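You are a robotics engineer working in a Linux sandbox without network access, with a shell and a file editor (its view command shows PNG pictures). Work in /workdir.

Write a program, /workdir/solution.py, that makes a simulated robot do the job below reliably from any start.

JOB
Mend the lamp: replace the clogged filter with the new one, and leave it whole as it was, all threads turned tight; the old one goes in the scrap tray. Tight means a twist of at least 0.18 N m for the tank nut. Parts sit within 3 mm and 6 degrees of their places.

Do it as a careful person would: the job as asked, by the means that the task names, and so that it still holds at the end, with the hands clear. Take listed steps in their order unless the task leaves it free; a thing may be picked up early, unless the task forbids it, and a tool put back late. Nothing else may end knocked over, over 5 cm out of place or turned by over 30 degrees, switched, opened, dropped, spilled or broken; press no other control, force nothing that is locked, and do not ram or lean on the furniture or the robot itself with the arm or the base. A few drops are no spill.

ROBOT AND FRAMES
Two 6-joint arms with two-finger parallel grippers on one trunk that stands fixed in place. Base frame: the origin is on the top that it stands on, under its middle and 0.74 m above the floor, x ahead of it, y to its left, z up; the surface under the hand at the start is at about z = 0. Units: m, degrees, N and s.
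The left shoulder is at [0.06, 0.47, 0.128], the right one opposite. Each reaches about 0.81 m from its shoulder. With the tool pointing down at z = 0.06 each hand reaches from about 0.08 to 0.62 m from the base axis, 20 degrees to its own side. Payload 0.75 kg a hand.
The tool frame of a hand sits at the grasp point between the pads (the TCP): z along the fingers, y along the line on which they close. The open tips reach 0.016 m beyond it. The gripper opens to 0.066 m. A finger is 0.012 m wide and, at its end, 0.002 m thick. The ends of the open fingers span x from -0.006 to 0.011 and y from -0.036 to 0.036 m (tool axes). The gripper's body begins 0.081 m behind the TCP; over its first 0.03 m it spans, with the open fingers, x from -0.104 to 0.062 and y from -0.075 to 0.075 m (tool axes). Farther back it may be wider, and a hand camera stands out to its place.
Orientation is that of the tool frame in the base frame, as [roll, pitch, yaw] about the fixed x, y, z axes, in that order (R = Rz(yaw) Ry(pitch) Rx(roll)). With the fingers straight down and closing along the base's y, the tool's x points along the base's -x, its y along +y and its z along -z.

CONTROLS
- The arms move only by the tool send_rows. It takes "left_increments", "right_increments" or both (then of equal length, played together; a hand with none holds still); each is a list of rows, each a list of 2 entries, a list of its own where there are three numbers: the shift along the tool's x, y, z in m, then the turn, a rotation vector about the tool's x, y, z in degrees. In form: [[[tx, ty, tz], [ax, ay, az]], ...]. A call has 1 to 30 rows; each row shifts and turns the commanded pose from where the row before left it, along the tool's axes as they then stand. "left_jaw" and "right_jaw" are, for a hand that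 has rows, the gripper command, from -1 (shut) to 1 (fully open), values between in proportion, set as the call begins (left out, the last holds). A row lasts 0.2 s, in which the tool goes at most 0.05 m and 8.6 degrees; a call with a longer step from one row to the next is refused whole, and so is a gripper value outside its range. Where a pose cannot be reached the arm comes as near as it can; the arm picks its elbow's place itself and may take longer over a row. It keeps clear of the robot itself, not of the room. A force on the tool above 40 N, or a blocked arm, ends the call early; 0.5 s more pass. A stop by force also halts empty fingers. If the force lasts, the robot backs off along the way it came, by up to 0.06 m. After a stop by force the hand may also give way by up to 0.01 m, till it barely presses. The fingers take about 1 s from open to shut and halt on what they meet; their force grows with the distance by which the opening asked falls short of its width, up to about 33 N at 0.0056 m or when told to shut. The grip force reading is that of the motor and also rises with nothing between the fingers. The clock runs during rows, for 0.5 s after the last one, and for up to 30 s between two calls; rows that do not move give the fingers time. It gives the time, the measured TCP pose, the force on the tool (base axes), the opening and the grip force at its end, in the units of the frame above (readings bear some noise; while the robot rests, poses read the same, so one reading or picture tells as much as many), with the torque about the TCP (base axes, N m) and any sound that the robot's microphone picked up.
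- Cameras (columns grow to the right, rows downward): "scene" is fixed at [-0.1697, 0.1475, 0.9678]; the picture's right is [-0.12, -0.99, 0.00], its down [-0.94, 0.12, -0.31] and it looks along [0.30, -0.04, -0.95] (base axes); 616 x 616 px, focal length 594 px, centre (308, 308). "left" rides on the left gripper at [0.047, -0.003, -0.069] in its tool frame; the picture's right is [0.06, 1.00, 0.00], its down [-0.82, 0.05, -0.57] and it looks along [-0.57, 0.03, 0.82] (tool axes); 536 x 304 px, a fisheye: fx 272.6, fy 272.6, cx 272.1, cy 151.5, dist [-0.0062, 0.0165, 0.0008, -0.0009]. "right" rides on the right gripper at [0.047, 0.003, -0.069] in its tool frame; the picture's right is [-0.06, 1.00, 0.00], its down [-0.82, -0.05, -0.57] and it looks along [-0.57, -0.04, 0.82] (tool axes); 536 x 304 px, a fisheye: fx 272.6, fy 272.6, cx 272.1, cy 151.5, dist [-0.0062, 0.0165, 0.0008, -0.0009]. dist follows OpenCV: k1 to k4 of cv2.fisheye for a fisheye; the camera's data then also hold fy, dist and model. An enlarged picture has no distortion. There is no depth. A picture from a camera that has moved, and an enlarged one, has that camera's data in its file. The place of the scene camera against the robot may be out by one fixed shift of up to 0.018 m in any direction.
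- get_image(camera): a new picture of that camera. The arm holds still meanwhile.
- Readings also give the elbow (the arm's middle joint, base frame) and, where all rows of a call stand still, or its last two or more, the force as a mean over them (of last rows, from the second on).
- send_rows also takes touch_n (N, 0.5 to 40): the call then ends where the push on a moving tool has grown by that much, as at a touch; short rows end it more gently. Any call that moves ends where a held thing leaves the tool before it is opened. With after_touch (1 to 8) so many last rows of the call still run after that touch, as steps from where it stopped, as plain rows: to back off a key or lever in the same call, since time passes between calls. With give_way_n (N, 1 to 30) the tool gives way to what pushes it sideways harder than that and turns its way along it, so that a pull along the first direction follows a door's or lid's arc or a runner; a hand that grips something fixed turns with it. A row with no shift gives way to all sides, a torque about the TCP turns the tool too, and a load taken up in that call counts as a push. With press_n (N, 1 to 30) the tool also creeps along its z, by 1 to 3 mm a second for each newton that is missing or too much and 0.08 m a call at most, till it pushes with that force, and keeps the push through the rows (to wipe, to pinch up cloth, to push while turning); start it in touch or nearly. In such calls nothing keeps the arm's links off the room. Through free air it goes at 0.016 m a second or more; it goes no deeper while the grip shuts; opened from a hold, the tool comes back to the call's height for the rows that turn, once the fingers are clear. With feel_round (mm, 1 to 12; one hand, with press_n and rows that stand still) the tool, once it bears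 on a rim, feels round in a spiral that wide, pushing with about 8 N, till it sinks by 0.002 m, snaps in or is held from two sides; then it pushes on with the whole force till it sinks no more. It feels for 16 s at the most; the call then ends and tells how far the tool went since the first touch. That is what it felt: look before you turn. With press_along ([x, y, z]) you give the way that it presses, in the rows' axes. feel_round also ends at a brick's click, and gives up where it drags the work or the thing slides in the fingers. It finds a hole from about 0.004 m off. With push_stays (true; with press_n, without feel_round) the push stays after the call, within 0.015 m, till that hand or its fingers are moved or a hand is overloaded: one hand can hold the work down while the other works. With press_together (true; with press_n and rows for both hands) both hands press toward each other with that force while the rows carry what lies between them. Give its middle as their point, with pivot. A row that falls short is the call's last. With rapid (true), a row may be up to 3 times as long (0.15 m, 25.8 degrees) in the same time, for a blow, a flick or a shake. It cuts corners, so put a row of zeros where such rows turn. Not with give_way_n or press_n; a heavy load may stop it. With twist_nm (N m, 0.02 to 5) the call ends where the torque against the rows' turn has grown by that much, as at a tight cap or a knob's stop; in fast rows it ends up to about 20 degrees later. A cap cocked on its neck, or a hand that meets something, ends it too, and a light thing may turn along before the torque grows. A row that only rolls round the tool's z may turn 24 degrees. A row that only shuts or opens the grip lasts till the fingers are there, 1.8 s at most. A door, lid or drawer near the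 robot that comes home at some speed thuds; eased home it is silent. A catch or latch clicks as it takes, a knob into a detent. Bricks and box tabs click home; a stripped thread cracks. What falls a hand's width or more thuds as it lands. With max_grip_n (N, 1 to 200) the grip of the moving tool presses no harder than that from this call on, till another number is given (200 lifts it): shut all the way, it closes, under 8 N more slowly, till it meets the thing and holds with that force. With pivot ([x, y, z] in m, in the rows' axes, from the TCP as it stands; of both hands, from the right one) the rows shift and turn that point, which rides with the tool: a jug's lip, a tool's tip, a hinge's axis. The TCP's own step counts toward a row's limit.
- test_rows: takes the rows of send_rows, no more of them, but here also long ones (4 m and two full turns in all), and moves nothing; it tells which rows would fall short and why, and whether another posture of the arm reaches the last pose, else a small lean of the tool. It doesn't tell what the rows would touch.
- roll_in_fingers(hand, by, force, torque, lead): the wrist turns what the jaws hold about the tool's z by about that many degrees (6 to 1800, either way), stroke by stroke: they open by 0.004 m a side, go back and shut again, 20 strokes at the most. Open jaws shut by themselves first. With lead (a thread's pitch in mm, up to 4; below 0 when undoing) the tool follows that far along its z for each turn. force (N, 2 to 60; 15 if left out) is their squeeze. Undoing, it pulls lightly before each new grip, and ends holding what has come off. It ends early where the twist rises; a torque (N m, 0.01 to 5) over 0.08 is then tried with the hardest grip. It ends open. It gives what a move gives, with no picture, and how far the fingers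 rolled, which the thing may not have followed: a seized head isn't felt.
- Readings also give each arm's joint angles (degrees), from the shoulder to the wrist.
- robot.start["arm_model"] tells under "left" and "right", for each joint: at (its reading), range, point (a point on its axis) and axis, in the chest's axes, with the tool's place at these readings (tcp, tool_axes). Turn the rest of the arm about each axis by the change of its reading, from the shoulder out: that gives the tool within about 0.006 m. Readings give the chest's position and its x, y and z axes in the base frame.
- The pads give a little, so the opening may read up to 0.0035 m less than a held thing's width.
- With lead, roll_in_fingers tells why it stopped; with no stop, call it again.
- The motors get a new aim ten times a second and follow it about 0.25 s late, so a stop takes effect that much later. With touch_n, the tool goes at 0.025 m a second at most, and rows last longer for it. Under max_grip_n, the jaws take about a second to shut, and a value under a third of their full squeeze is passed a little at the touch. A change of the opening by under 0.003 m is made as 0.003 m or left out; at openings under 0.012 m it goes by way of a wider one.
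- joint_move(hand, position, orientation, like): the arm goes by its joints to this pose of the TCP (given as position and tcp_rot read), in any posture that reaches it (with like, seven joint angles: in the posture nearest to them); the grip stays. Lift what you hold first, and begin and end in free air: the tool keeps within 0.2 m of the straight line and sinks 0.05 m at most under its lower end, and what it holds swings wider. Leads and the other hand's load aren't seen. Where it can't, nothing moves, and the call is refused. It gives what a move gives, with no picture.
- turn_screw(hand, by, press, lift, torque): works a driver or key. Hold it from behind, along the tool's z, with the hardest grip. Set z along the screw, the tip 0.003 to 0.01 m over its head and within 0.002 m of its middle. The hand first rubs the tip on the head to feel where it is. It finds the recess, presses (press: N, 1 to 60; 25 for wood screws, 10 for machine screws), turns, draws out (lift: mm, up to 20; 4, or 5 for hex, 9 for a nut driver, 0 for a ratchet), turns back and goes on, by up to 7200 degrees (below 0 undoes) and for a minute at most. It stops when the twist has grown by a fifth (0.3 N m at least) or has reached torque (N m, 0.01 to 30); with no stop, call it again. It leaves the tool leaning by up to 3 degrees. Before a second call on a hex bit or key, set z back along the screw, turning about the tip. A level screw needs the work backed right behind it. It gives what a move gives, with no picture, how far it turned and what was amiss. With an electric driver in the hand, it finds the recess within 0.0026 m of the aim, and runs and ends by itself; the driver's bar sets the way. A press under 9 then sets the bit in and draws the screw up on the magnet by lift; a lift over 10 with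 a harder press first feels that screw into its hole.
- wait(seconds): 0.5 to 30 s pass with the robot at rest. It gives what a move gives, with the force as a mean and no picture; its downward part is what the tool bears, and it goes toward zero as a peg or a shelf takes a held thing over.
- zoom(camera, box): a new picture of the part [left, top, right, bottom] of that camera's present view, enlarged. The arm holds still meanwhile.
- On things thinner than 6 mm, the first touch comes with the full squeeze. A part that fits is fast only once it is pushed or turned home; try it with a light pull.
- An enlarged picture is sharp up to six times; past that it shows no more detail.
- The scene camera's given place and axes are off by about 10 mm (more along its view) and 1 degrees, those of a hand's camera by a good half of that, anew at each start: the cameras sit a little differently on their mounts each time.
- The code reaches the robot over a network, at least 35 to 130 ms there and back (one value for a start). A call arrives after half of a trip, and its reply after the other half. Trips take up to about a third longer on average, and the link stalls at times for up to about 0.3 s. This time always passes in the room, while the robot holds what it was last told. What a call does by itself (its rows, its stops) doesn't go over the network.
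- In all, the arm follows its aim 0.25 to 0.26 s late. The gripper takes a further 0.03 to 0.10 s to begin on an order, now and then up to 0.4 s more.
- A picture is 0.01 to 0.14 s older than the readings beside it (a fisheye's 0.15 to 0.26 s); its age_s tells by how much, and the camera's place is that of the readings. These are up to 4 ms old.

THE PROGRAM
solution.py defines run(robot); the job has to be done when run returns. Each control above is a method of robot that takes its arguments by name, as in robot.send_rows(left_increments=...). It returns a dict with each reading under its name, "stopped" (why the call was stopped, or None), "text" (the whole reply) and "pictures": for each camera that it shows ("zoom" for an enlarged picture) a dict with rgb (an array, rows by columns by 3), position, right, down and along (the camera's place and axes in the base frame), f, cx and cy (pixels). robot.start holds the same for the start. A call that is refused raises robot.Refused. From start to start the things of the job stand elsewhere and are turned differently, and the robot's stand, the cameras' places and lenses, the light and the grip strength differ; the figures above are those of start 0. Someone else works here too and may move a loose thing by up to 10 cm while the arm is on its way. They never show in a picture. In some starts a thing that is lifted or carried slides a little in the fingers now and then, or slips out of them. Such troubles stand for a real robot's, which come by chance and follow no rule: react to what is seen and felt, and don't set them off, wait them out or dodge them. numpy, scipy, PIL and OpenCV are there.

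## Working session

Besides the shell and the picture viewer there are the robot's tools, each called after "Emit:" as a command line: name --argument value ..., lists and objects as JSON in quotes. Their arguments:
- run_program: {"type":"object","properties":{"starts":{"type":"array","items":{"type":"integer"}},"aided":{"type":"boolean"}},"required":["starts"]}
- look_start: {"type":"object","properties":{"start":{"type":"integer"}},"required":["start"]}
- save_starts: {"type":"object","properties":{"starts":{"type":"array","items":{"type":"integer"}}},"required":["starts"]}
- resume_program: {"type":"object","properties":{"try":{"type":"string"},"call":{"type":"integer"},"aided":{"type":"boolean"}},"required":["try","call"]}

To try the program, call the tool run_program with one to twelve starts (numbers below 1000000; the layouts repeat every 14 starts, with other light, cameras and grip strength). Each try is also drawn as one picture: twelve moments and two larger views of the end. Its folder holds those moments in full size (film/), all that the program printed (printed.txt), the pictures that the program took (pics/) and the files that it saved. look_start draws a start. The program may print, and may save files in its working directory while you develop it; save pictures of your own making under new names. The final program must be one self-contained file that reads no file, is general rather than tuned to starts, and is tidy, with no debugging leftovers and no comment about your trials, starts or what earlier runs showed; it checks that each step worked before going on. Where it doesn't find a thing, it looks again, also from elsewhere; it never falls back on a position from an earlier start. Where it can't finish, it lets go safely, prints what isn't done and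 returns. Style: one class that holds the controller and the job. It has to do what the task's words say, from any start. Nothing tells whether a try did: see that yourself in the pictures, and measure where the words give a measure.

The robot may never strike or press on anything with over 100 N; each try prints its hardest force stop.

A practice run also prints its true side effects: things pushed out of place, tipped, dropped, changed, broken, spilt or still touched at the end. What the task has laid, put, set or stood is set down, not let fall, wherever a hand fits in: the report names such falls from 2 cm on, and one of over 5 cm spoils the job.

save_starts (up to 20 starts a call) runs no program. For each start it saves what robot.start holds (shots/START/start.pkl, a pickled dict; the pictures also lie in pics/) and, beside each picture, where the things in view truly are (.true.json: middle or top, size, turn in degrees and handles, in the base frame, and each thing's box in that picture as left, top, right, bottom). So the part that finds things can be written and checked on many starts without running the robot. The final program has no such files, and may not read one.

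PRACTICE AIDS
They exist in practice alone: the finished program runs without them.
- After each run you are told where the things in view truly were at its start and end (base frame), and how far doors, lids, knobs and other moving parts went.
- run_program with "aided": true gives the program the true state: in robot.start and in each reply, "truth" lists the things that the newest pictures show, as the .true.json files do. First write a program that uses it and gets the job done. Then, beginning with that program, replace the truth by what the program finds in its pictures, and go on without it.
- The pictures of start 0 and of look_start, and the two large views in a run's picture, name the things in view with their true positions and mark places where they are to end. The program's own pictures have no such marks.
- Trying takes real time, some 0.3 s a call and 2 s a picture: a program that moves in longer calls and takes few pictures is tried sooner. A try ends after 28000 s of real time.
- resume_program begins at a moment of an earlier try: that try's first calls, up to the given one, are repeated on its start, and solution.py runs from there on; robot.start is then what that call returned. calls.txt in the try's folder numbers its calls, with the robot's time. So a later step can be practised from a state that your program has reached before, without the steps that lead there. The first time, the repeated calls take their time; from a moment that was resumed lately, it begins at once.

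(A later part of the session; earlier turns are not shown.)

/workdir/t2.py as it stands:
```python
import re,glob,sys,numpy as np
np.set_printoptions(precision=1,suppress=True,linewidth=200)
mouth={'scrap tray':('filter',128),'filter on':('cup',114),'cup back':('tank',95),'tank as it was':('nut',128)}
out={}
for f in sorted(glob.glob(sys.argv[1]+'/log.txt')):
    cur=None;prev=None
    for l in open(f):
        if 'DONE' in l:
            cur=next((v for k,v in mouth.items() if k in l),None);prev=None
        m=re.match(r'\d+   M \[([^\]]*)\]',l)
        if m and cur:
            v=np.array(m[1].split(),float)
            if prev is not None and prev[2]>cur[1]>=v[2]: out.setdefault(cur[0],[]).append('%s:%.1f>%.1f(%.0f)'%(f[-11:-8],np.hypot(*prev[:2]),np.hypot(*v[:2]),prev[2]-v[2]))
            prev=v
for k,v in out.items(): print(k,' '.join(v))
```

```bash
cd /workdir; for s in 122 131 139; do echo == $s; awk '/DONE screw the nut/{f=1} f' runs/039_start$s/log.txt | cut -c1-170 | head -90; done
```

```text
== 122
1263 DONE screw the nut on tight 
1268 n388 recognise r | 0.40 [162.9  59.6  -2.8] t[ 0.2 -0. ] lamp 1.0
1271 n389 heading r | 0.43 [162.4  59.   37. ] t[0.5 0.1] | 0.00 [136.6  34.2  68.4] t[-41.4 -39.6] 223.68 0.49
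1271 align r p [141.8  60.1 185.5] F [ -3.5 -24.5  -9.9] Tz 0.05 w 44.5 g 0 [5.8 4.6 0. ] -14.9 2.68 times; it has
1275 n390 track r | 0.51 [163.1  58.8  -2.5] t[ 0.2 -0. ] | 0.51 [163.6  59.3 114.5] t[0.2 0. ]
   miss [ 0.2 -0.6 -5.4] 0.3
1278 n391 track r | 0.52 [162.9  58.8  -2.8] t[ 0.3 -0. ] | 0.53 [163.5  59.1 114.2] t[0.2 0. ]
   miss [-0.4  0.5 -0.8] 0.4
1281 n392 track r | 0.51 [163.5  59.1  -2.8] t[ 0.1 -0.2] | 0.57 [164.   59.2 114.2] t[ 0.2 -0.1]
   miss [-0.2  1.2  0.7] 0.43
1284 n393 track r | 0.52 [163.5  59.1  -2.8] t[ 0.1 -0.2] | 0.56 [164.   59.2 114.2] t[ 0.2 -0.1]
   miss [-0.2  1.2  0.7] 0.41
1287 n394 track r | 0.52 [163.6  59.   -3.1] t[ 0.1 -0.1] | 0.61 [164.1  59.2 113.9] t[ 0.1 -0.1]
   miss [ 0.4 -0.6  0.8] 0.33
1295 adjust r p [170.9  62.7 136.2] F [ 0.8  5.6 -2.2] Tz 0.00 w 26.8 g 30 [ 1.3 -1.  -3.3] stopped in row 1 (
1300 n395 recognise r | 0.38 [169.6  62.1  -2.5] t[ 0.1 -0.1] lamp 1.0
1303 n396 heading r | 0.40 [169.   62.   37.1] t[0.4 0.1] | 0.00 [137.6  44.9  68.5] t[-50.4 -27.2] 208.32 0.48
1303 align r p [146.5  62.1 185.3] F [ -3.5 -25.4  -9.2] Tz 0.05 w 43.9 g 0 [-0.9  2.1  0. ] 0.46 2.68 times; it has
1307 n397 track r | 0.42 [169.9  61.5  -2.8] t[0.2 0. ] | 0.56 [170.4  62.1 114.3] t[ 0.2 -0.1]
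   miss [-0.1  0.5 -4.5] 0.48
1310 n398 track r | 0.40 [170.1  61.5  -2.7] t[ 0.2 -0. ] | 0.53 [170.6  62.  114.5] t[ 0.2 -0.1]
   miss [-0.8 -0.   0.4] 0.44
1313 n399 track r | 0.39 [170.   61.3  -3. ] t[0.3 0. ] | 0.56 [170.6  61.9 114.3] t[ 0.2 -0. ]
   miss [-1.5  0.1 -1. ] 0.32
1316 n400 track r | 0.34 [170.2  61.7  -3.3] t[ 0.2 -0.2] | 0.54 [170.7  61.8 114. ] t[ 0.2 -0.2]
   miss [ 0.8  2.7 -0.8] 1.03
1319 n401 track r | 0.38 [170.2  61.6  -2.9] t[ 0.3 -0. ] | 0.53 [170.8  62.1 114.3] t[ 0.2 -0.1]
   miss [-0.3  0.  -1.2] 0.15
1327 adjust r p [170.2  63.8 137.8] F [-1.1 -3.9 -5.9] Tz 0.00 w 27.0 g 31 [ 0.1 -0.6 -4.3] stopped in row 1 (
1332 n402 recognise r | 0.38 [167.5  60.3  -3.4] t[ 0.3 -0. ] lamp 0.97
1335 n403 heading r | 0.41 [167.   60.4  37.4] t[0.4 0.1] | 0.00 [135.7  43.   68.8] t[-50.1 -27.8] 208.99 0.4
1335 align r p [145.9  60.6 189.3] F [ 1.6  4.7 -4. ] Tz 0.03 w 43.9 g 0 [1.2 3.9 0. ] -0.21 2.75 times; it has
1339 n404 track r | 0.41 [167.9  59.8  -2.9] t[0.2 0. ] | 0.55 [168.4  60.4 114.2] t[ 0.2 -0.1]
   miss [ 1.1  0.1 -4.1] 0.49
1342 n405 track r | 0.42 [167.9  59.9  -2.5] t[0.3 0. ] | 0.57 [168.4  60.5 114.5] t[ 0.2 -0.1]
   miss [-0.9  0.6 -2.5] 0.37
1345 n406 track r | 0.37 [168.2  59.9  -2.9] t[ 0.3 -0. ] | 0.53 [168.8  60.4 114.4] t[ 0.3 -0. ]
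   miss [-0.2  0.4  3.4] 0.18
1348 n407 track r | 0.37 [168.   59.9  -3.1] t[ 0.3 -0. ] | 0.54 [168.6  60.4 114.2] t[ 0.2 -0.1]
   miss [ 0.4  0.6 -1.4] 0.26
1356 adjust r p [168.4  64.3 137.5] F [ -4.5 -25.3 -10.9] Tz 0.02 w 27.0 g 31 [-1.   0.5 -5.1] stopped in row 1 (
1361 n408 recognise r | 0.39 [167.4  62.4  -2.8] t[0.2 0.2] lamp 1.0
1364 n409 heading r | 0.40 [166.9  63.   37.1] t[0.5 0.1] | 0.00 [135.7  45.6  68.5] t[-50.1 -27.8] 209.06 0.39
1364 align r p [145.4  64.1 186.7] F [ -3.3 -24.8  -9.5] Tz 0.01 w 43.9 g 0 [1.4 1.8 0. ] -0.28 2.72 times; it has
1368 n410 track r | 0.44 [167.6  63.   -2.5] t[ 0.3 -0. ] | 0.53 [168.1  63.5 114.4] t[ 0.2 -0.1]
   miss [  0.7  -1.7 -10.3] 0.59
1371 n411 track r | 0.41 [167.6  62.7  -3. ] t[ 0.2 -0. ] | 0.55 [168.1  63.2 114.1] t[ 0.2 -0.1]
   miss [0.6 0.2 3.5] 0.13
1374 n412 track r | 0.40 [167.8  62.5  -3. ] t[0.3 0. ] | 0.55 [168.3  63.2 114.1] t[ 0.2 -0.1]
   miss [0.8 1.1 0.6] 0.31
1377 n413 track r | 0.38 [167.7  62.3  -3.2] t[0.3 0. ] | 0.54 [168.4  63.  114.1] t[ 0.3 -0. ]
   miss [-0.9 -0.4  1.3] 0.15
1380 n414 track r | 0.36 [167.9  62.1  -3.2] t[0.3 0.1] | 0.54 [168.5  62.8 114.1] t[0.2 0. ]
   miss [0.1 1.4 1.4] 0.48
1383 n415 track r | 0.37 [167.8  62.5  -3.2] t[ 0.3 -0. ] | 0.55 [168.4  63.  114.1] t[ 0.2 -0.1]
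   miss [ 0.3 -0.  -0.3] 0.3
1387 adjust r p [172.1  67.1 136.6] F [ -3.3 -15.3 -11.7] Tz -0.04 w 26.8 g 32 [ 1.4  1.6 -3.7] stopped in row 1 (
1389 DONE stand the lamp as it was 
1392 n416 recognise r | 0.38 [171.3  67.2  -2.4] t[0.2 0. ] lamp 1.0
1396 n417 track r | 0.43 [171.5  66.8  -2.7] t[0.3 0. ] | 0.58 [172.1  67.3 114.6] t[ 0.3 -0.1]
   miss [ 0.9 -0.3 -6.8] 0.72
1399 n418 track r | 0.41 [171.6  66.6  -2.7] t[0.3 0. ] | 0.55 [172.1  67.1 114.6] t[ 0.2 -0. ]
   miss [-0.4 -0.2  3.8] 0.59
1402 n419 track r | 0.36 [171.6  67.4  -2.8] t[ 0.3 -0.4] | 0.54 [172.2  67.3 114.6] t[ 0.3 -0.4]
   miss [-0.2  0.7  3.8] 0.9
1405 n420 track r | 0.38 [171.6  67.1  -2.7] t[ 0.2 -0.1] | 0.54 [172.   67.3 114.7] t[ 0.2 -0.2]
   miss [ 0.8  0.2 -0.7] 0.46
1408 n421 track r | 0.36 [171.8  67.5  -2.8] t[ 0.2 -0.3] | 0.43 [172.2  67.1 115.1] t[ 0.2 -0.3]
   miss [-0.4 -0.4 -6.4] 0.44
1411 n422 track r | 0.35 [172.1  67.4  -3.1] t[ 0.1 -0.4] | 0.52 [172.4  67.1 114.5] t[ 0.1 -0.4]
   miss [ 0.3  0.6 -0.1] 0.23
1423 n423 hold r | 0.48 [175.5  62.6 115.1] t[0.9 0. ] [-0.4 -0.1  0.8]
1423 tighten r p [175.3  62.  135.7] F [2.5 2.6 8.6] Tz 0.37 w 26.5 g 31 0.06 4.62 [ 0.   8.2  2.9 -2.7 12.3 34.8 34. ] 3.78 times; it has
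1426 DONE make sure that the nut is still tight 
The lamp is mended.
== 131
1254 DONE screw the nut on tight 
1259 n364 recognise r | 0.41 [154.  -70.5   2.3] t[ 0.4 -0.2] lamp 0.94
1262 n365 heading r | 0.47 [154.7 -71.3  41.9] t[ 0.3 -0. ] | 0.00 [119.  -73.7  73.2] t[-57.2  -3.8] 183.79 0.32
1262 align r p [133.2 -70.7 192.6] F [ 1.3  0.6 -6.1] Tz 0.01 w 44.5 g 0 [5.8 3.6 0. ] -0.61 2.75 times; it has
1266 n366 track r | 0.49 [154.5 -70.7   1.8] t[ 0.2 -0. ] | 0.62 [155.3 -71.1 118.9] t[0.1 0. ]
   miss [ 3.  -2.  -1.6] 0.24
1269 n367 track r | 0.53 [154.8 -71.    1.7] t[ 0.2 -0. ] | 0.63 [155.5 -71.4 118.9] t[0.1 0. ]
   miss [-0.3  1.  -0.7] 1.29
1272 n368 track r | 0.51 [154.8 -70.6   1.7] t[ 0.2 -0.1] | 0.67 [155.6 -71.1 119. ] t[ 0.1 -0. ]
   miss [-1.4 -0.8 -1.6] 0.25
1275 n369 track r | 0.50 [154.7 -70.5   1.6] t[ 0.2 -0. ] | 0.66 [155.5 -70.9 118.8] t[ 0.2 -0. ]
   miss [-0.6  0.2 -0.7] 0.32
1283 adjust r p [159.9 -68.1 143.7] F [-0.3  2.  -2.1] Tz -0.02 w 27.0 g 33 [-1.9 -0.9 -1.8] stopped in row 1 (
1288 n370 recognise r | 0.42 [152.9 -73.1   2. ] t[ 0.3 -0.1] lamp 0.95
1291 n371 heading r | 0.48 [153.  -73.5  42.1] t[ 0.2 -0.1] | 0.00 [117.2 -75.9  73.3] t[-57.2  -3.7] 183.7 0.39
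1291 align r p [130.1 -72.7 192.5] F [ 0.3 -0.1 -7.2] Tz 0.01 w 44.0 g 0 [6.9 6.2 0. ] -0.51 2.79 times; it has
1295 n372 track r | 0.53 [152.8 -73.2   1.8] t[0.3 0. ] | 0.64 [153.6 -73.6 119. ] t[0.2 0.1]
   miss [-0.9 -1.8 -2.4] 0.14
1298 n373 track r | 0.50 [153.  -73.    1.6] t[0.2 0. ] | 0.68 [153.8 -73.3 118.9] t[0.2 0.1]
   miss [-0.8  0.3 -0.6] 0.15
1301 n374 track r | 0.50 [153.1 -73.    1.8] t[ 0.2 -0. ] | 0.69 [153.9 -73.5 119.1] t[ 0.1 -0. ]
   miss [-0.5  0.4  0.1] 0.17
1309 adjust r p [161.3 -66.9 143.3] F [1.5 6.6 3.7] Tz 0.05 w 27.0 g 33 [ 0.7  0.4 -2.1] stopped in row 3 (
1314 n375 recognise r | 0.42 [154.9 -71.8   2. ] t[ 0.3 -0.1] lamp 0.95
1317 n376 heading r | 0.47 [155.  -72.2  42. ] t[ 0.3 -0.1] | 0.00 [119.2 -74.5  73.3] t[-57.2  -3.5] 183.55 0.35
1317 align r p [133.1 -73.3 191.1] F [ 0.1 -0.9 -6.9] Tz 0.02 w 44.0 g 0 [4.9 4.9 0. ] -0.37 2.75 times; it has
1321 n377 track r | 0.51 [154.8 -72.    1.7] t[0.2 0. ] | 0.64 [155.6 -72.3 118.9] t[0.1 0.1]
   miss [ 1.  -1.7 -2.1] 0.17
1324 n378 track r | 0.50 [155.3 -71.8   1.5] t[ 0.2 -0. ] | 0.68 [156.  -72.2 118.8] t[0.1 0. ]
   miss [-0.9 -0.7 -1.2] 0.14
1327 n379 track r | 0.49 [155.1 -71.7   1.8] t[0.3 0. ] | 0.68 [156.  -72.  119.1] t[0.2 0. ]
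   miss [ 0.1  0.2 -0.5] 0.31
1335 adjust r p [160.1 -66.9 146.2] F [ 0.3  2.1 -1.9] Tz 0.02 w 27.0 g 33 [-0.8  0.1  0.2] stopped in row 2 (
1340 n380 recognise r | 0.40 [156.1 -71.4   2. ] t[ 0.3 -0. ] lamp 0.95
1343 n381 heading r | 0.47 [156.3 -71.6  42.1] t[ 0.4 -0. ] | 0.00 [120.6 -74.   73.4] t[-57.2  -3.7] 183.73 0.36
1343 align r p [134.5 -71.9 193. ] F [ 0.4  0.1 -6.3] Tz -0.01 w 44.0 g 0 [3.7 4.5 0. ] -0.54 2.79 times; it has
1347 n382 track r | 0.51 [156.1 -71.    1.7] t[ 0.3 -0. ] | 0.65 [157.  -71.5 118.9] t[0.2 0. ]
   miss [ 0.2 -1.  -3.8] 0.23
1350 n383 track r | 0.53 [156.5 -71.1   1.8] t[ 0.2 -0. ] | 0.67 [157.3 -71.4 119. ] t[0.2 0. ]
   miss [-1.9 -0.2 -0.5] 0.26
1353 n384 track r | 0.50 [156.6 -71.1   1.8] t[ 0.2 -0. ] | 0.65 [157.4 -71.5 119.1] t[0.1 0. ]
   miss [-1.4  0.1 -0.3] 0.2
1356 n385 track r | 0.48 [156.6 -71.    1.9] t[ 0.2 -0. ] | 0.69 [157.4 -71.4 119.2] t[0.2 0. ]
   miss [0.5 0.8 0.9] 0.73
1359 n386 track r | 0.48 [156.6 -70.8   1.6] t[ 0.2 -0.1] | 0.67 [157.5 -71.4 118.9] t[ 0.2 -0.1]
   miss [ 0.5 -0.5  1.3] 0.35
1367 adjust r p [161.3 -68.2 141.4] F [-0.9 -0.8 -2.8] Tz -0.02 w 27.0 g 33 [ 0.6 -1.4 -1.9] stopped in row 1 (
1369 DONE stand the lamp as it was 
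1372 n387 recognise r | 0.42 [158.8 -71.7   2. ] t[ 0.4 -0.1] lamp 0.95
1376 n388 track r | 0.57 [159.2 -71.1   2.1] t[ 0.1 -0.2] | 0.61 [159.6 -71.4 119. ] t[ 0.  -0.1]
   miss [-1.6 -0.7 -1.9] 0.36
1379 n389 track r | 0.48 [160.  -71.    2.1] t[-0.2 -0.2] | 0.70 [159.9 -71.3 118.9] t[-0.2 -0.2]
   miss [-0.   0.7 -0.9] 0.3
1393 n390 hold r | 0.63 [160.2 -72.1 119.1] t[-0. -0.] [1.1 1.2 1.5]
1393 tighten r p [158.5 -73.6 139. ] F [1.2 4.1 9.4] Tz 0.31 w 26.2 g 33 0.06 3.93 [ 0.  20.1 12.9 -0.6 -3.6  9.2 16.2 19.2 27.4 30. ] 3.96 times; it has
1396 DONE make sure that the nut is still tight 
The lamp is mended.
== 139
1243 DONE screw the nut on tight 
1248 n378 recognise r | 0.42 [93.2 61.6  4.4] t[ 0.2 -0. ] lamp 1.0
1249 n379 heading r | 0.56 [93.3 61.5 44.3] t[0.2 0. ] | 0.00 [57.8 66.9 75.5] t[-56.7   8.5] 171.52 0.35
1249 align r p [ 80.9  64.  180.5] F [ -1.1 -25.3  -9.5] Tz 0.02 w 44.2 g 0 [3.  9.9 0. ] 6.7 2.43 times; it has
1253 n380 track r | 0.56 [93.7 61.9  4.4] t[ 0.2 -0. ] | 0.58 [ 94.4  61.5 121.3] t[ 0.1 -0. ]
   miss [ 1.2 -1.9 -6.4] 0.6
1256 n381 track r | 0.59 [93.5 62.   4.2] t[0.2 0. ] | 0.58 [ 94.3  61.7 121.1] t[ 0.1 -0. ]
   miss [-1.1 -0.  -3.4] 0.72
1259 n382 track r | 0.58 [93.5 62.   4. ] t[ 0.1 -0.1] | 0.56 [ 94.2  61.4 120.9] t[ 0.1 -0.1]
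   miss [0.1 0.9 0.9] 0.43
1262 n383 track r | 0.60 [93.4 62.1  4.3] t[ 0.1 -0.1] | 0.64 [ 94.   61.6 121.4] t[ 0.1 -0. ]
   miss [ 0.2 -0.4 -4.9] 0.51
1265 n384 track r | 0.57 [93.4 62.1  4.3] t[ 0.2 -0.1] | 0.64 [ 94.2  61.6 121.4] t[ 0.2 -0.1]
   miss [-1.4  0.1  0.4] 0.48
1268 n385 track r | 0.57 [93.3 62.3  4.1] t[ 0.2 -0.2] | 0.65 [ 94.1  61.7 121.1] t[ 0.2 -0.1]
   miss [-0.2  1.9  0.2] 0.32
1271 n386 track r | 0.58 [93.6 62.4  4.3] t[ 0.1 -0.1] | 0.64 [ 94.1  61.8 121.3] t[ 0.1 -0.1]
   miss [ 0.8 -0.9  1.4] 0.98
1274 n387 track r | 0.57 [93.5 62.6  4.1] t[ 0.1 -0.2] | 0.65 [ 94.2  62.  121.2] t[ 0.2 -0.1]
   miss [-0.4  1.8  1.6] 0.28
1277 n388 track r | 0.57 [93.7 62.2  4.3] t[ 0.1 -0.1] | 0.63 [ 94.3  61.6 121.3] t[ 0.1 -0.1]
   miss [ 0.6 -1.   1.6] 0.94
1280 n389 track r | 0.59 [93.6 62.3  4.2] t[ 0.1 -0.1] | 0.63 [ 94.1  61.8 121.3] t[ 0.1 -0.1]
   miss [-0.3  0.5  1.9] 0.65
1289 adjust r p [ 94.8  71.1 142.7] F [ 1.6 15.9  7.8] Tz 0.02 w 27.0 g 33 [-0.7  0.6 -4.7] stopped in row 1 (
1294 n390 recognise r | 0.43 [96.3 69.1  5. ] t[0.1 0.1] lamp 1.0
1295 n391 heading r | 0.52 [96.4 69.2 44.8] t[0.1 0.1] | 0.00 [60.5 70.3 76. ] t[-57.3   1.8] 178.21 0.43
1295 align r p [ 81.3  62.6 195.9] F [ 0.8  9.9 -1.5] Tz 0.03 w 44.0 g 0 [-0.1  2.4  0. ] 0.01 2.64 times; it has
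1299 n392 track r | 0.55 [96.3 69.8  4.5] t[ 0.2 -0.1] | 0.57 [ 97.1  69.4 121.3] t[ 0.1 -0.1]
   miss [-0.2  0.8 -4.9] 0.32
1302 n393 track r | 0.55 [96.2 70.1  4.2] t[ 0.1 -0.1] | 0.56 [ 96.9  69.6 121. ] t[ 0.1 -0.1]
   miss [0.3 1.2 5.4] 0.34
1305 n394 track r | 0.56 [96.3 70.1  4.3] t[ 0.1 -0.2] | 0.54 [ 97.1  69.5 121.1] t[ 0.1 -0.2]
   miss [-0.2  1.5  3.7] 0.41
1308 n395 track r | 0.54 [96.3 69.9  4.4] t[ 0.1 -0.1] | 0.58 [ 97.   69.4 121.1] t[ 0.  -0.1]
   miss [ 0.   0.1 -3.7] 0.32
1311 n396 track r | 0.54 [96.2 69.7  4.3] t[ 0.1 -0. ] | 0.58 [ 96.9  69.4 121.1] t[ 0.1 -0. ]
   miss [-0.  -1.6 -2.4] 0.77
1314 n397 track r | 0.54 [96.2 69.9  4.3] t[0.1 0. ] | 0.60 [ 96.9  69.6 121.4] t[ 0.1 -0. ]
   miss [-1.  -1.  -6.3] 0.58
1317 n398 track r | 0.54 [95.8 70.2  4.1] t[ 0.2 -0.2] | 0.63 [ 96.6  69.6 121.1] t[ 0.2 -0.1]
   miss [ 0.2 -0.2 -1.6] 0.34
1325 adjust r p [ 97.3  71.7 144.7] F [ -2.6 -27.7 -13.6] Tz 0.00 w 26.7 g 33 [ 0.5 -0.3 -4. ] stopped in row 2 (
1330 n399 recognise r | 0.41 [96.3 67.6  4.9] t[ 0.1 -0. ] lamp 0.97
1331 n400 heading r | 0.55 [96.3 67.6 44.7] t[0.2 0. ] | 0.00 [60.4 68.6 75.9] t[-57.3   1.5] 178.49 0.43
1331 align r p [ 84.3  70.1 186.9] F [ 2.2 29.1  8.1] Tz 0.06 w 43.7 g 0 [-0.1  3.8  0. ] -0.28 2.49 times; it has
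1335 n401 track r | 0.55 [96.2 67.9  4.4] t[ 0.1 -0.1] | 0.57 [ 96.9  67.4 121.2] t[ 0.1 -0.1]
   miss [ 1.4 -0.4 -6.1] 0.3
1338 n402 track r | 0.55 [96.3 67.9  4.4] t[0.2 0. ] | 0.58 [ 97.1  67.6 121.2] t[ 0.1 -0. ]
   miss [-0.6 -0.2 -4.1] 0.27
1341 n403 track r | 0.53 [96.2 67.8  4.3] t[ 0.1 -0. ] | 0.55 [ 96.9  67.4 121.2] t[ 0.1 -0.1]
   miss [ 0.1 -0.   0.2] 0.29
1344 n404 track r | 0.53 [96.1 68.3  4. ] t[ 0.2 -0. ] | 0.62 [ 96.9  67.9 121.1] t[ 0.2 -0. ]
   miss [-1.8  0.5 -0.1] 0.41
1347 n405 track r | 0.54 [96.4 68.3  4.3] t[ 0.1 -0.2] | 0.64 [ 97.   67.7 121.3] t[ 0.1 -0.1]
   miss [-0.2  0.2  0.6] 0.63
1355 adjust r p [ 96.6  71.1 142.4] F [ -0.8 -12.9  -5.9] Tz -0.04 w 26.7 g 33 [-0.2 -0.2 -4.1] stopped in row 3 (
1360 n406 recognise r | 0.43 [96.1 69.1  4.8] t[ 0.1 -0. ] lamp 0.97
1361 n407 heading r | 0.56 [96.1 69.1 44.6] t[0.2 0. ] | 0.00 [60.2 70.  75.8] t[-57.3   1.4] 178.59 0.39
1361 align r p [ 85.4  68.4 186.7] F [ 0.5  5.4 -2.8] Tz 0.03 w 43.7 g 0 [0.1 2.4 0. ] -0.37 2.49 times; it has
1365 n408 track r | 0.54 [96.1 69.9  4.4] t[ 0.1 -0.1] | 0.58 [ 96.8  69.3 121.2] t[ 0.  -0.1]
   miss [ 0.9 -0.7 -5.3] 0.38
1368 n409 track r | 0.56 [96.1 69.6  4.5] t[ 0.1 -0.1] | 0.59 [ 96.8  69.1 121.3] t[ 0.  -0.1]
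   miss [-1.2 -0.8 -5.2] 0.56
1371 n410 track r | 0.52 [96.2 69.5  4.4] t[ 0.1 -0. ] | 0.58 [ 96.9  69.2 121.1] t[ 0.1 -0. ]
   miss [-0.1  0.3  2.6] 0.34
1374 n411 track r | 0.53 [95.7 70.2  4.1] t[ 0.2 -0.1] | 0.63 [ 96.5  69.6 121.2] t[ 0.1 -0.1]
   miss [-0.6 -0.7  1.1] 0.3
1377 n412 track r | 0.53 [95.9 70.3  4.1] t[ 0.1 -0.2] | 0.63 [ 96.5  69.6 121.1] t[ 0.1 -0.1]
   miss [-0.3  1.6  1.5] 0.74
1380 n413 track r | 0.54 [96.  70.   4.2] t[ 0.1 -0.1] | 0.62 [ 96.7  69.5 121.3] t[ 0.1 -0.1]
   miss [ 0.6 -0.8  1.9] 0.39
1383 n414 track r | 0.51 [96.1 70.   4.1] t[ 0.1 -0.2] | 0.60 [ 96.8  69.4 121. ] t[ 0.1 -0.1]
   miss [-0.3  3.5 -1.8] 1.0
1386 n415 track r | 0.54 [95.9 70.4  4.3] t[ 0.  -0.2] | 0.61 [ 96.5  69.9 121.3] t[ 0.1 -0.1]
   miss [0.9 0.  2.3] 0.52
1389 n416 track r | 0.51 [95.9 70.   4.4] t[ 0.1 -0.1] | 0.60 [ 96.6  69.6 121.4] t[ 0.1 -0.1]
   miss [0.4 1.6 2.3] 0.48
1392 n417 track r | 0.54 [95.8 69.9  4.3] t[ 0.2 -0.1] | 0.62 [ 96.6  69.4 121.4] t[ 0.2 -0.1]
   miss [-0.7 -0.9 -2. ] 0.58
1401 adjust r p [ 97.7  71.2 144. ] F [ -1.4 -24.3 -12.5] Tz 0.06 w 26.7 g 33 [ 0.3 -0.8 -4.3] stopped in row 2 (
1403 DONE stand the lamp as it was 
1406 n418 recognise r | 0.41 [96.8 66.8  4.6] t[0.1 0.1] lamp 0.97
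1410 n419 track r | 0.54 [96.8 67.7  4.5] t[ 0.1 -0.2] | 0.64 [ 97.3  67.1 121.5] t[ 0.1 -0.2]
   miss [ 1.1  0.7 -6.7] 0.57
1413 n420 track r | 0.54 [96.5 68.1  4.5] t[ 0.2 -0.2] | 0.62 [ 97.2  67.4 121.6] t[ 0.2 -0.2]
   miss [-0.9  0.4  0.3] 0.55
1416 n421 track r | 0.54 [96.5 68.1  4. ] t[ 0.2 -0.2] | 0.62 [ 97.2  67.4 121.3] t[ 0.2 -0.2]
   miss [-1.3 -0.9 -0.8] 0.3
1419 n422 track r | 0.50 [96.9 68.   4.1] t[-0.1 -0.2] | 0.62 [ 97.2  67.4 121.1] t[-0.1 -0.2]
```

```bash
cd /workdir && python3 t2.py 'runs/039_*' | cut -c1-200; cat build.sh
```

```text
filter 120:0.4>0.6(9) 121:0.3>0.2(12) 122:0.6>1.6(8) 123:0.7>2.7(4) 124:0.1>0.4(7) 131:0.4>2.5(6) 133:0.3>0.5(17) 139:0.3>0.8(13)
cup 120:0.2>0.5(7) 121:0.2>0.9(6) 122:0.7>1.3(8) 123:0.2>1.5(7) 123:0.1>0.1(9) 124:1.4>1.2(5) 131:0.3>0.9(5) 133:0.2>1.2(10) 139:0.3>0.9(8)
tank 120:0.2>0.6(7) 121:0.4>1.1(8) 122:1.1>2.1(8) 123:0.7>1.4(8) 124:0.2>1.2(11) 131:0.5>1.8(10) 133:1.0>0.6(10) 139:0.7>1.0(9)
nut 120:0.6>1.2(7) 121:0.6>0.4(8) 122:0.4>0.7(8) 123:0.4>0.3(11) 124:0.3>0.5(8) 131:0.1>0.4(8) 133:0.3>0.3(9) 139:0.7>0.4(9)
cd /workdir
cat src/*.py | grep -v "self.note(" > mend.py
cat src/*.py devpart.py > dev.py
cp dev.py solution.py
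```

```bash
cd /workdir && for s in 114 115 116 117 125; do echo == $s; grep -E "DONE (find the lamp|screw|stand|make sure|turn the tank)|tighten" runs/038_start$s/log.txt | cut -c1-230; done
```

```text
== 114
38 DONE find the lamp cart 171 20 64 y-95 t0; watk 166 20 79 y-95 t0; tant 171 20 125 y-95 t0; filr 85 220 21 y-28 t0;
1063 DONE turn the tank as it was cart 168 10 64 y-93 t0; watk 163 10 79 y-92 t0; tant -31 -186 17 y-9 t0; filp 168 10 64 y-16 t0; filr 168 10 59 y42 t0; clor 297 183 15 y-159 t0;
1354 tighten r p [164.6   8.4 142.8] F [-0.5 -3.6  3.2] Tz 0.01 w 26.2 g 33 0.05 7.06 [ 4.5  3.6 -0.8  3.1 -0.2  2.9  1.8 -2.3  2.9  1.1 -0.1  1.5 -1.6 -3. ] 
1381 tighten r p [165.1   8.  139.8] F [-0.9 -2.5  4.3] Tz 0.06 w 26.2 g 33 0.05 4.79 [-0.5  1.5 -2.2  1.9  1.6  0.4  2.5  3.  -2.7  0.3  1.3  1.3  1.4  1. ] 
1404 tighten r p [166.1   7.6 139.5] F [ 0.  -0.8  9.9] Tz 0.32 w 26.2 g 33 0.05 4.37 [ 0.   0.2 15.4 14.9 25.7 29.1] 3.87 times; it has
1407 DONE screw the nut on tight cart 167 6 64 y-99 t0; watk 162 6 79 y-99 t0; tant 167 6 125 y33 t0; filp 167 5 64 y-23 t0; filr 167 6 59 y35 t0; clor 297 183 15 y-159 t0;
1441 DONE stand the lamp as it was cart 170 19 64 y-95 t0; watk 165 19 79 y-95 t0; tant 170 19 125 y37 t0; filp 171 19 64 y-19 t0; filr 170 19 59 y39 t0; clor 297 183 15 y-159 t0;
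1471 tighten r p [166.9  18.5 136.3] F [-2.4 -2.8 10.8] Tz 0.29 w 26.2 g 33 0.05 1.16 [ 0.  10.3  9.1 -1.5 -5.5  5.7  9.8 19.9 23.3 25.4] 3.88 times; it has
1496 tighten r p [167.   19.2 137.7] F [-1.1 -4.7  9.3] Tz 0.31 w 26.2 g 33 0.05 2.62 [ 0.  21.6 16.7 14.8  8.1  2.7  6.5 16.7 18.5 28.5 29.5] 3.87 times; it has
1499 DONE make sure that the nut is still tight cart 170 20 64 y-98 t0; watk 165 20 79 y-97 t0; tant 170 20 125 y34 t0; filp 170 19 64 y-21 t0; filr 170 20 59 y37 t0; clor 297 183 15 y-159 t0;
== 115
37 DONE find the lamp cart 136 6 64 y-82 t0; watk 131 5 79 y-82 t0; tant 136 6 125 y-82 t0; filr 92 194 21 y-60 t0;
963 DONE turn the tank as it was cart 133 6 64 y-76 t0; watk 128 5 79 y-78 t0; tant 13 -155 17 y-108 t0; filr 133 6 59 y-66 t0; clor 314 254 15 y-64 t0;
1249 tighten r p [127.8   8.5 140.7] F [ 0.9  6.4 17.6] Tz 0.06 w 26.4 g 34 0.06 5.4 [ 2.2  2.   0.9 -0.1 -4.2 -0.3 -2.2 -0.4  1.8 -2.1  2.   3.   3.  -0.1] 
1279 tighten r p [127.5   9.  140.9] F [0.6 0.7 9.9] Tz 0.04 w 26.4 g 33 0.06 6.05 [ 0.6 -2.2  0.5 -1.5 -0.4 -1.4 -0.8 -3.2 -0.2  0.7  0.6 -0.3  0.3 -2.5] 
1295 tighten r p [127.9   8.5 141.1] F [ 0.2 -6.4 10.2] Tz 0.26 w 26.4 g 33 0.06 5.45 [ 0.   8.3 15.8 19.1 24.9 27.9] 3.66 times; it has
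1298 DONE screw the nut on tight cart 134 4 64 y-79 t0; watk 128 3 79 y-81 t0; tant 134 4 125 y-60 t0; filr 134 5 59 y-69 t0; clor 314 254 15 y-64 t0;
1335 DONE stand the lamp as it was cart 136 5 64 y-80 t0; watk 130 4 79 y-82 t0; tant 136 5 125 y-61 t0; filr 136 6 59 y-70 t0; clor 314 254 15 y-64 t0;
1366 tighten r p [128.9   7.8 138.5] F [-0.7  0.7 10.3] Tz 0.34 w 26.4 g 34 0.06 3.37 [ 0.   8.9  8.1  9.6 -3.1  5.8 13.2 17.8 27.5 17.7 24.8 38.9] 3.60 times; it has
1369 DONE make sure that the nut is still tight cart 136 4 64 y-82 t0; watk 131 4 79 y-84 t0; tant 136 4 125 y-65 t0; filr 136 5 59 y-73 t0; clor 314 254 15 y-64 t0;
== 116
38 DONE find the lamp cart 169 6 64 y-22 t0; watk 167 1 79 y-22 t0; tant 169 6 125 y-22 t0; filr 53 131 18 y35 t26;
967 DONE turn the tank as it was cart 167 7 64 y-20 t0; watk 166 2 79 y-19 t0; tant 65 -235 17 y-46 t0; filr 167 7 59 y-123 t0; clor 313 179 15 y18 t0;
1244 tighten r p [176.4  -0.7 142.6] F [ 0.1 -2.   3.8] Tz 0.02 w 26.2 g 33 0.05 5.94 [ 3.6  6.5 -0.8 -1.8  0.2 -2.3 -0.5 -1.9  0.6  4.8  0.3  1.5  2.4 -3.8] 
1268 tighten r p [176.6  -1.1 142.6] F [ 3.3 10.5 13.1] Tz 0.07 w 26.2 g 33 0.05 6.45 [ 0.9 -3.   3.   0.7  3.7  4.6  0.2 -1.5 -1.2 -0.3 -0.3  2.4  1.4  2.8] 
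1289 tighten r p [176.1  -1.2 141.1] F [ 3.4 12.2 17.9] Tz 0.29 w 26.2 g 33 0.05 4.71 [ 0.   4.6 14.5 24.9 26.6] 3.80 times; it has
1292 DONE screw the nut on tight cart 169 5 64 y-24 t0; watk 168 0 79 y-24 t0; tant 169 5 125 y0 t0; filr 170 4 59 y-127 t0; clor 313 179 15 y18 t0;
1301 DONE stand the lamp as it was cart 169 5 64 y-24 t0; watk 168 0 79 y-24 t0; tant 169 5 125 y0 t0; filr 170 4 59 y-127 t0; clor 313 179 15 y18 t0;
1332 tighten r p [176.   -1.3 138.2] F [0.7 2.9 9.9] Tz 0.21 w 26.2 g 33 0.05 2.12 [ 0.  22.8  6.4 14.1  9.2  2.8  6.  21.3 20.8 29. ] 3.79 times; it has
1335 DONE make sure that the nut is still tight cart 169 4 64 y-26 t0; watk 168 -1 79 y-25 t0; tant 169 4 125 y-2 t0; filr 170 4 59 y-129 t0; clor 313 179 15 y18 t0;
== 117
39 DONE find the lamp cart 156 -57 64 y-87 t0; watk 151 -57 79 y-87 t0; tant 156 -57 125 y-87 t0; filr 13 145 21 y134 t0;
1326 DONE turn the tank as it was cart 153 -62 64 y-69 t0; watk 148 -64 79 y-68 t0; tant 53 -234 17 y136 t0; filp 153 -63 64 y-74 t0; filr 153 -63 59 y106 t0; clor 248 191 15 y-72 t0;
1578 tighten r p [156.3 -70.1 141.5] F [-1.4 -6.   4. ] Tz 0.08 w 26.2 g 33 0.05 5.69 [ 0.  -1.5  2.1 -2.9  0.2 -3.  -1.5  3.4 -1.5 -0.7  1.   4.2  2.2  4. ] 
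1602 tighten r p [156.3 -70.2 141. ] F [1.5 3.6 7.5] Tz 0.07 w 26.2 g 33 0.05 5.63 [ 2.8  0.6  0.1  5.1  1.8 -0.4  6.1 -1.6  1.5  3.4  4.5 -0.1  2.6  2.2] 
1626 tighten r p [155.9 -70.  140.7] F [1.2 2.2 4.5] Tz 0.06 w 26.2 g 33 0.05 5.57 [ 5.   1.9 -0.6  4.6  0.2  7.9  3.5  0.7  3.2  0.1  0.8  0.3 -0.2  1.4] 
1640 tighten r p [156.8 -69.5 141.6] F [ 3.   6.5 15.5] Tz 0.32 w 26.6 g 33 0.05 6.68 [ 0.   7.2 22.5 30.7] 3.98 times; it has
1643 DONE screw the nut on tight cart 152 -60 64 y-71 t0; watk 147 -61 79 y-72 t0; tant 152 -60 125 y-176 t0; filp 152 -60 64 y-76 t0; filr 152 -60 59 y106 t0; clor 248 191 15 y-72 t0;
1731 DONE stand the lamp as it was cart 157 -62 64 y-87 t0; watk 151 -62 79 y-88 t0; tant 157 -62 125 y168 t0; filp 157 -62 64 y-92 t0; filr 157 -62 59 y90 t0; clor 248 191 15 y-72 t0;
1753 tighten r p [160.6 -72.5 137.7] F [ 4.6 13.1 17.4] Tz 0.38 w 26.2 g 33 0.05 2.88 [ 0.  35.2 34.5] 3.87 times; it has
1756 DONE make sure that the nut is still tight cart 157 -62 64 y-88 t0; watk 151 -62 79 y-88 t0; tant 157 -62 125 y166 t0; filp 157 -62 64 y-93 t0; filr 157 -62 59 y89 t0; clor 248 191 15 y-72 t0;
== 125
38 DONE find the lamp cart 103 67 64 y-92 t0; watk 98 67 79 y-92 t0; tant 103 67 125 y-92 t0; filr 36 231 21 y-128 t0;
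1359 DONE turn the tank as it was cart 100 67 64 y-75 t0; watk 95 66 79 y-76 t0; tant 39 -225 17 y107 t0; filp 99 67 64 y-75 t0; filr 99 67 59 y-9 t0; clor 298 178 15 y-104 t0;
1706 tighten r p [ 92.7  72.6 143.4] F [ -0.4 -18.    3.1] Tz 0.03 w 26.4 g 33 0.05 5.16 [ 1.8  2.6 -0.2 -1.2 -2.1  2.9  0.2 -2.7  0.3 -1.1  2.4 -0.6  1.3 -1.5] 
1730 tighten r p [ 92.4  72.8 143.9] F [ 1.  17.9 20. ] Tz 0.07 w 26.4 g 33 0.05 5.91 [ 1.5  1.7 -0.2  1.4 -0.2  2.7 -2.4  0.4 -1.2  0.2  2.3  2.9 -0.1  2. ] 
1754 tighten r p [ 92.5  72.3 143.7] F [ 1.3 18.1 20. ] Tz 0.04 w 26.4 g 33 0.05 6.63 [-5.3  4.3 -0.7  1.7 -2.7  1.3  3.9 -0.4  4.  -0.1 -0.2  1.9 -1.3 -1.1] 
1778 tighten r p [ 92.6  72.3 143. ] F [ 1.2  8.5 18.8] Tz 0.07 w 26.4 g 34 0.05 6.03 [ 1.1 -0.8  1.2  0.2  0.   1.1  4.3  1.2 -1.7  0.3  0.3  1.3 -6.6  1.9] 
1793 tighten r p [ 91.9  72.2 143.5] F [ 1.4 21.  18.8] Tz 0.28 w 26.4 g 33 0.05 6.18 [ 0.  -0.  18.  17.1 22.2 28.1] 4.21 times; it has
1796 DONE screw the nut on tight cart 100 67 64 y-81 t0; watk 94 66 79 y-82 t0; tant 100 67 125 y149 t0; filp 100 66 64 y-81 t0; filr 100 67 59 y-15 t0; clor 298 178 15 y-104 t0;
1900 DONE stand the lamp as it was cart 103 62 64 y-92 t0; watk 97 63 79 y-93 t0; tant 103 62 125 y137 t0; filp 103 62 64 y-92 t0; filr 103 62 59 y-26 t0; clor 298 178 15 y-104 t0;
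1921 tighten r p [ 96.   68.6 144. ] F [ 2.4 14.  15.5] Tz 0.37 w 26.4 g 33 0.05 6.39 [ 0.  33.9 40.9] 4.20 times; it has
1924 DONE make sure that the nut is still tight cart 104 61 64 y-94 t0; watk 98 62 79 y-95 t0; tant 104 61 125 y133 t0; filp 104 60 64 y-95 t0; filr 104 61 59 y-29 t0; clor 298 178 15 y-104 t0;
```

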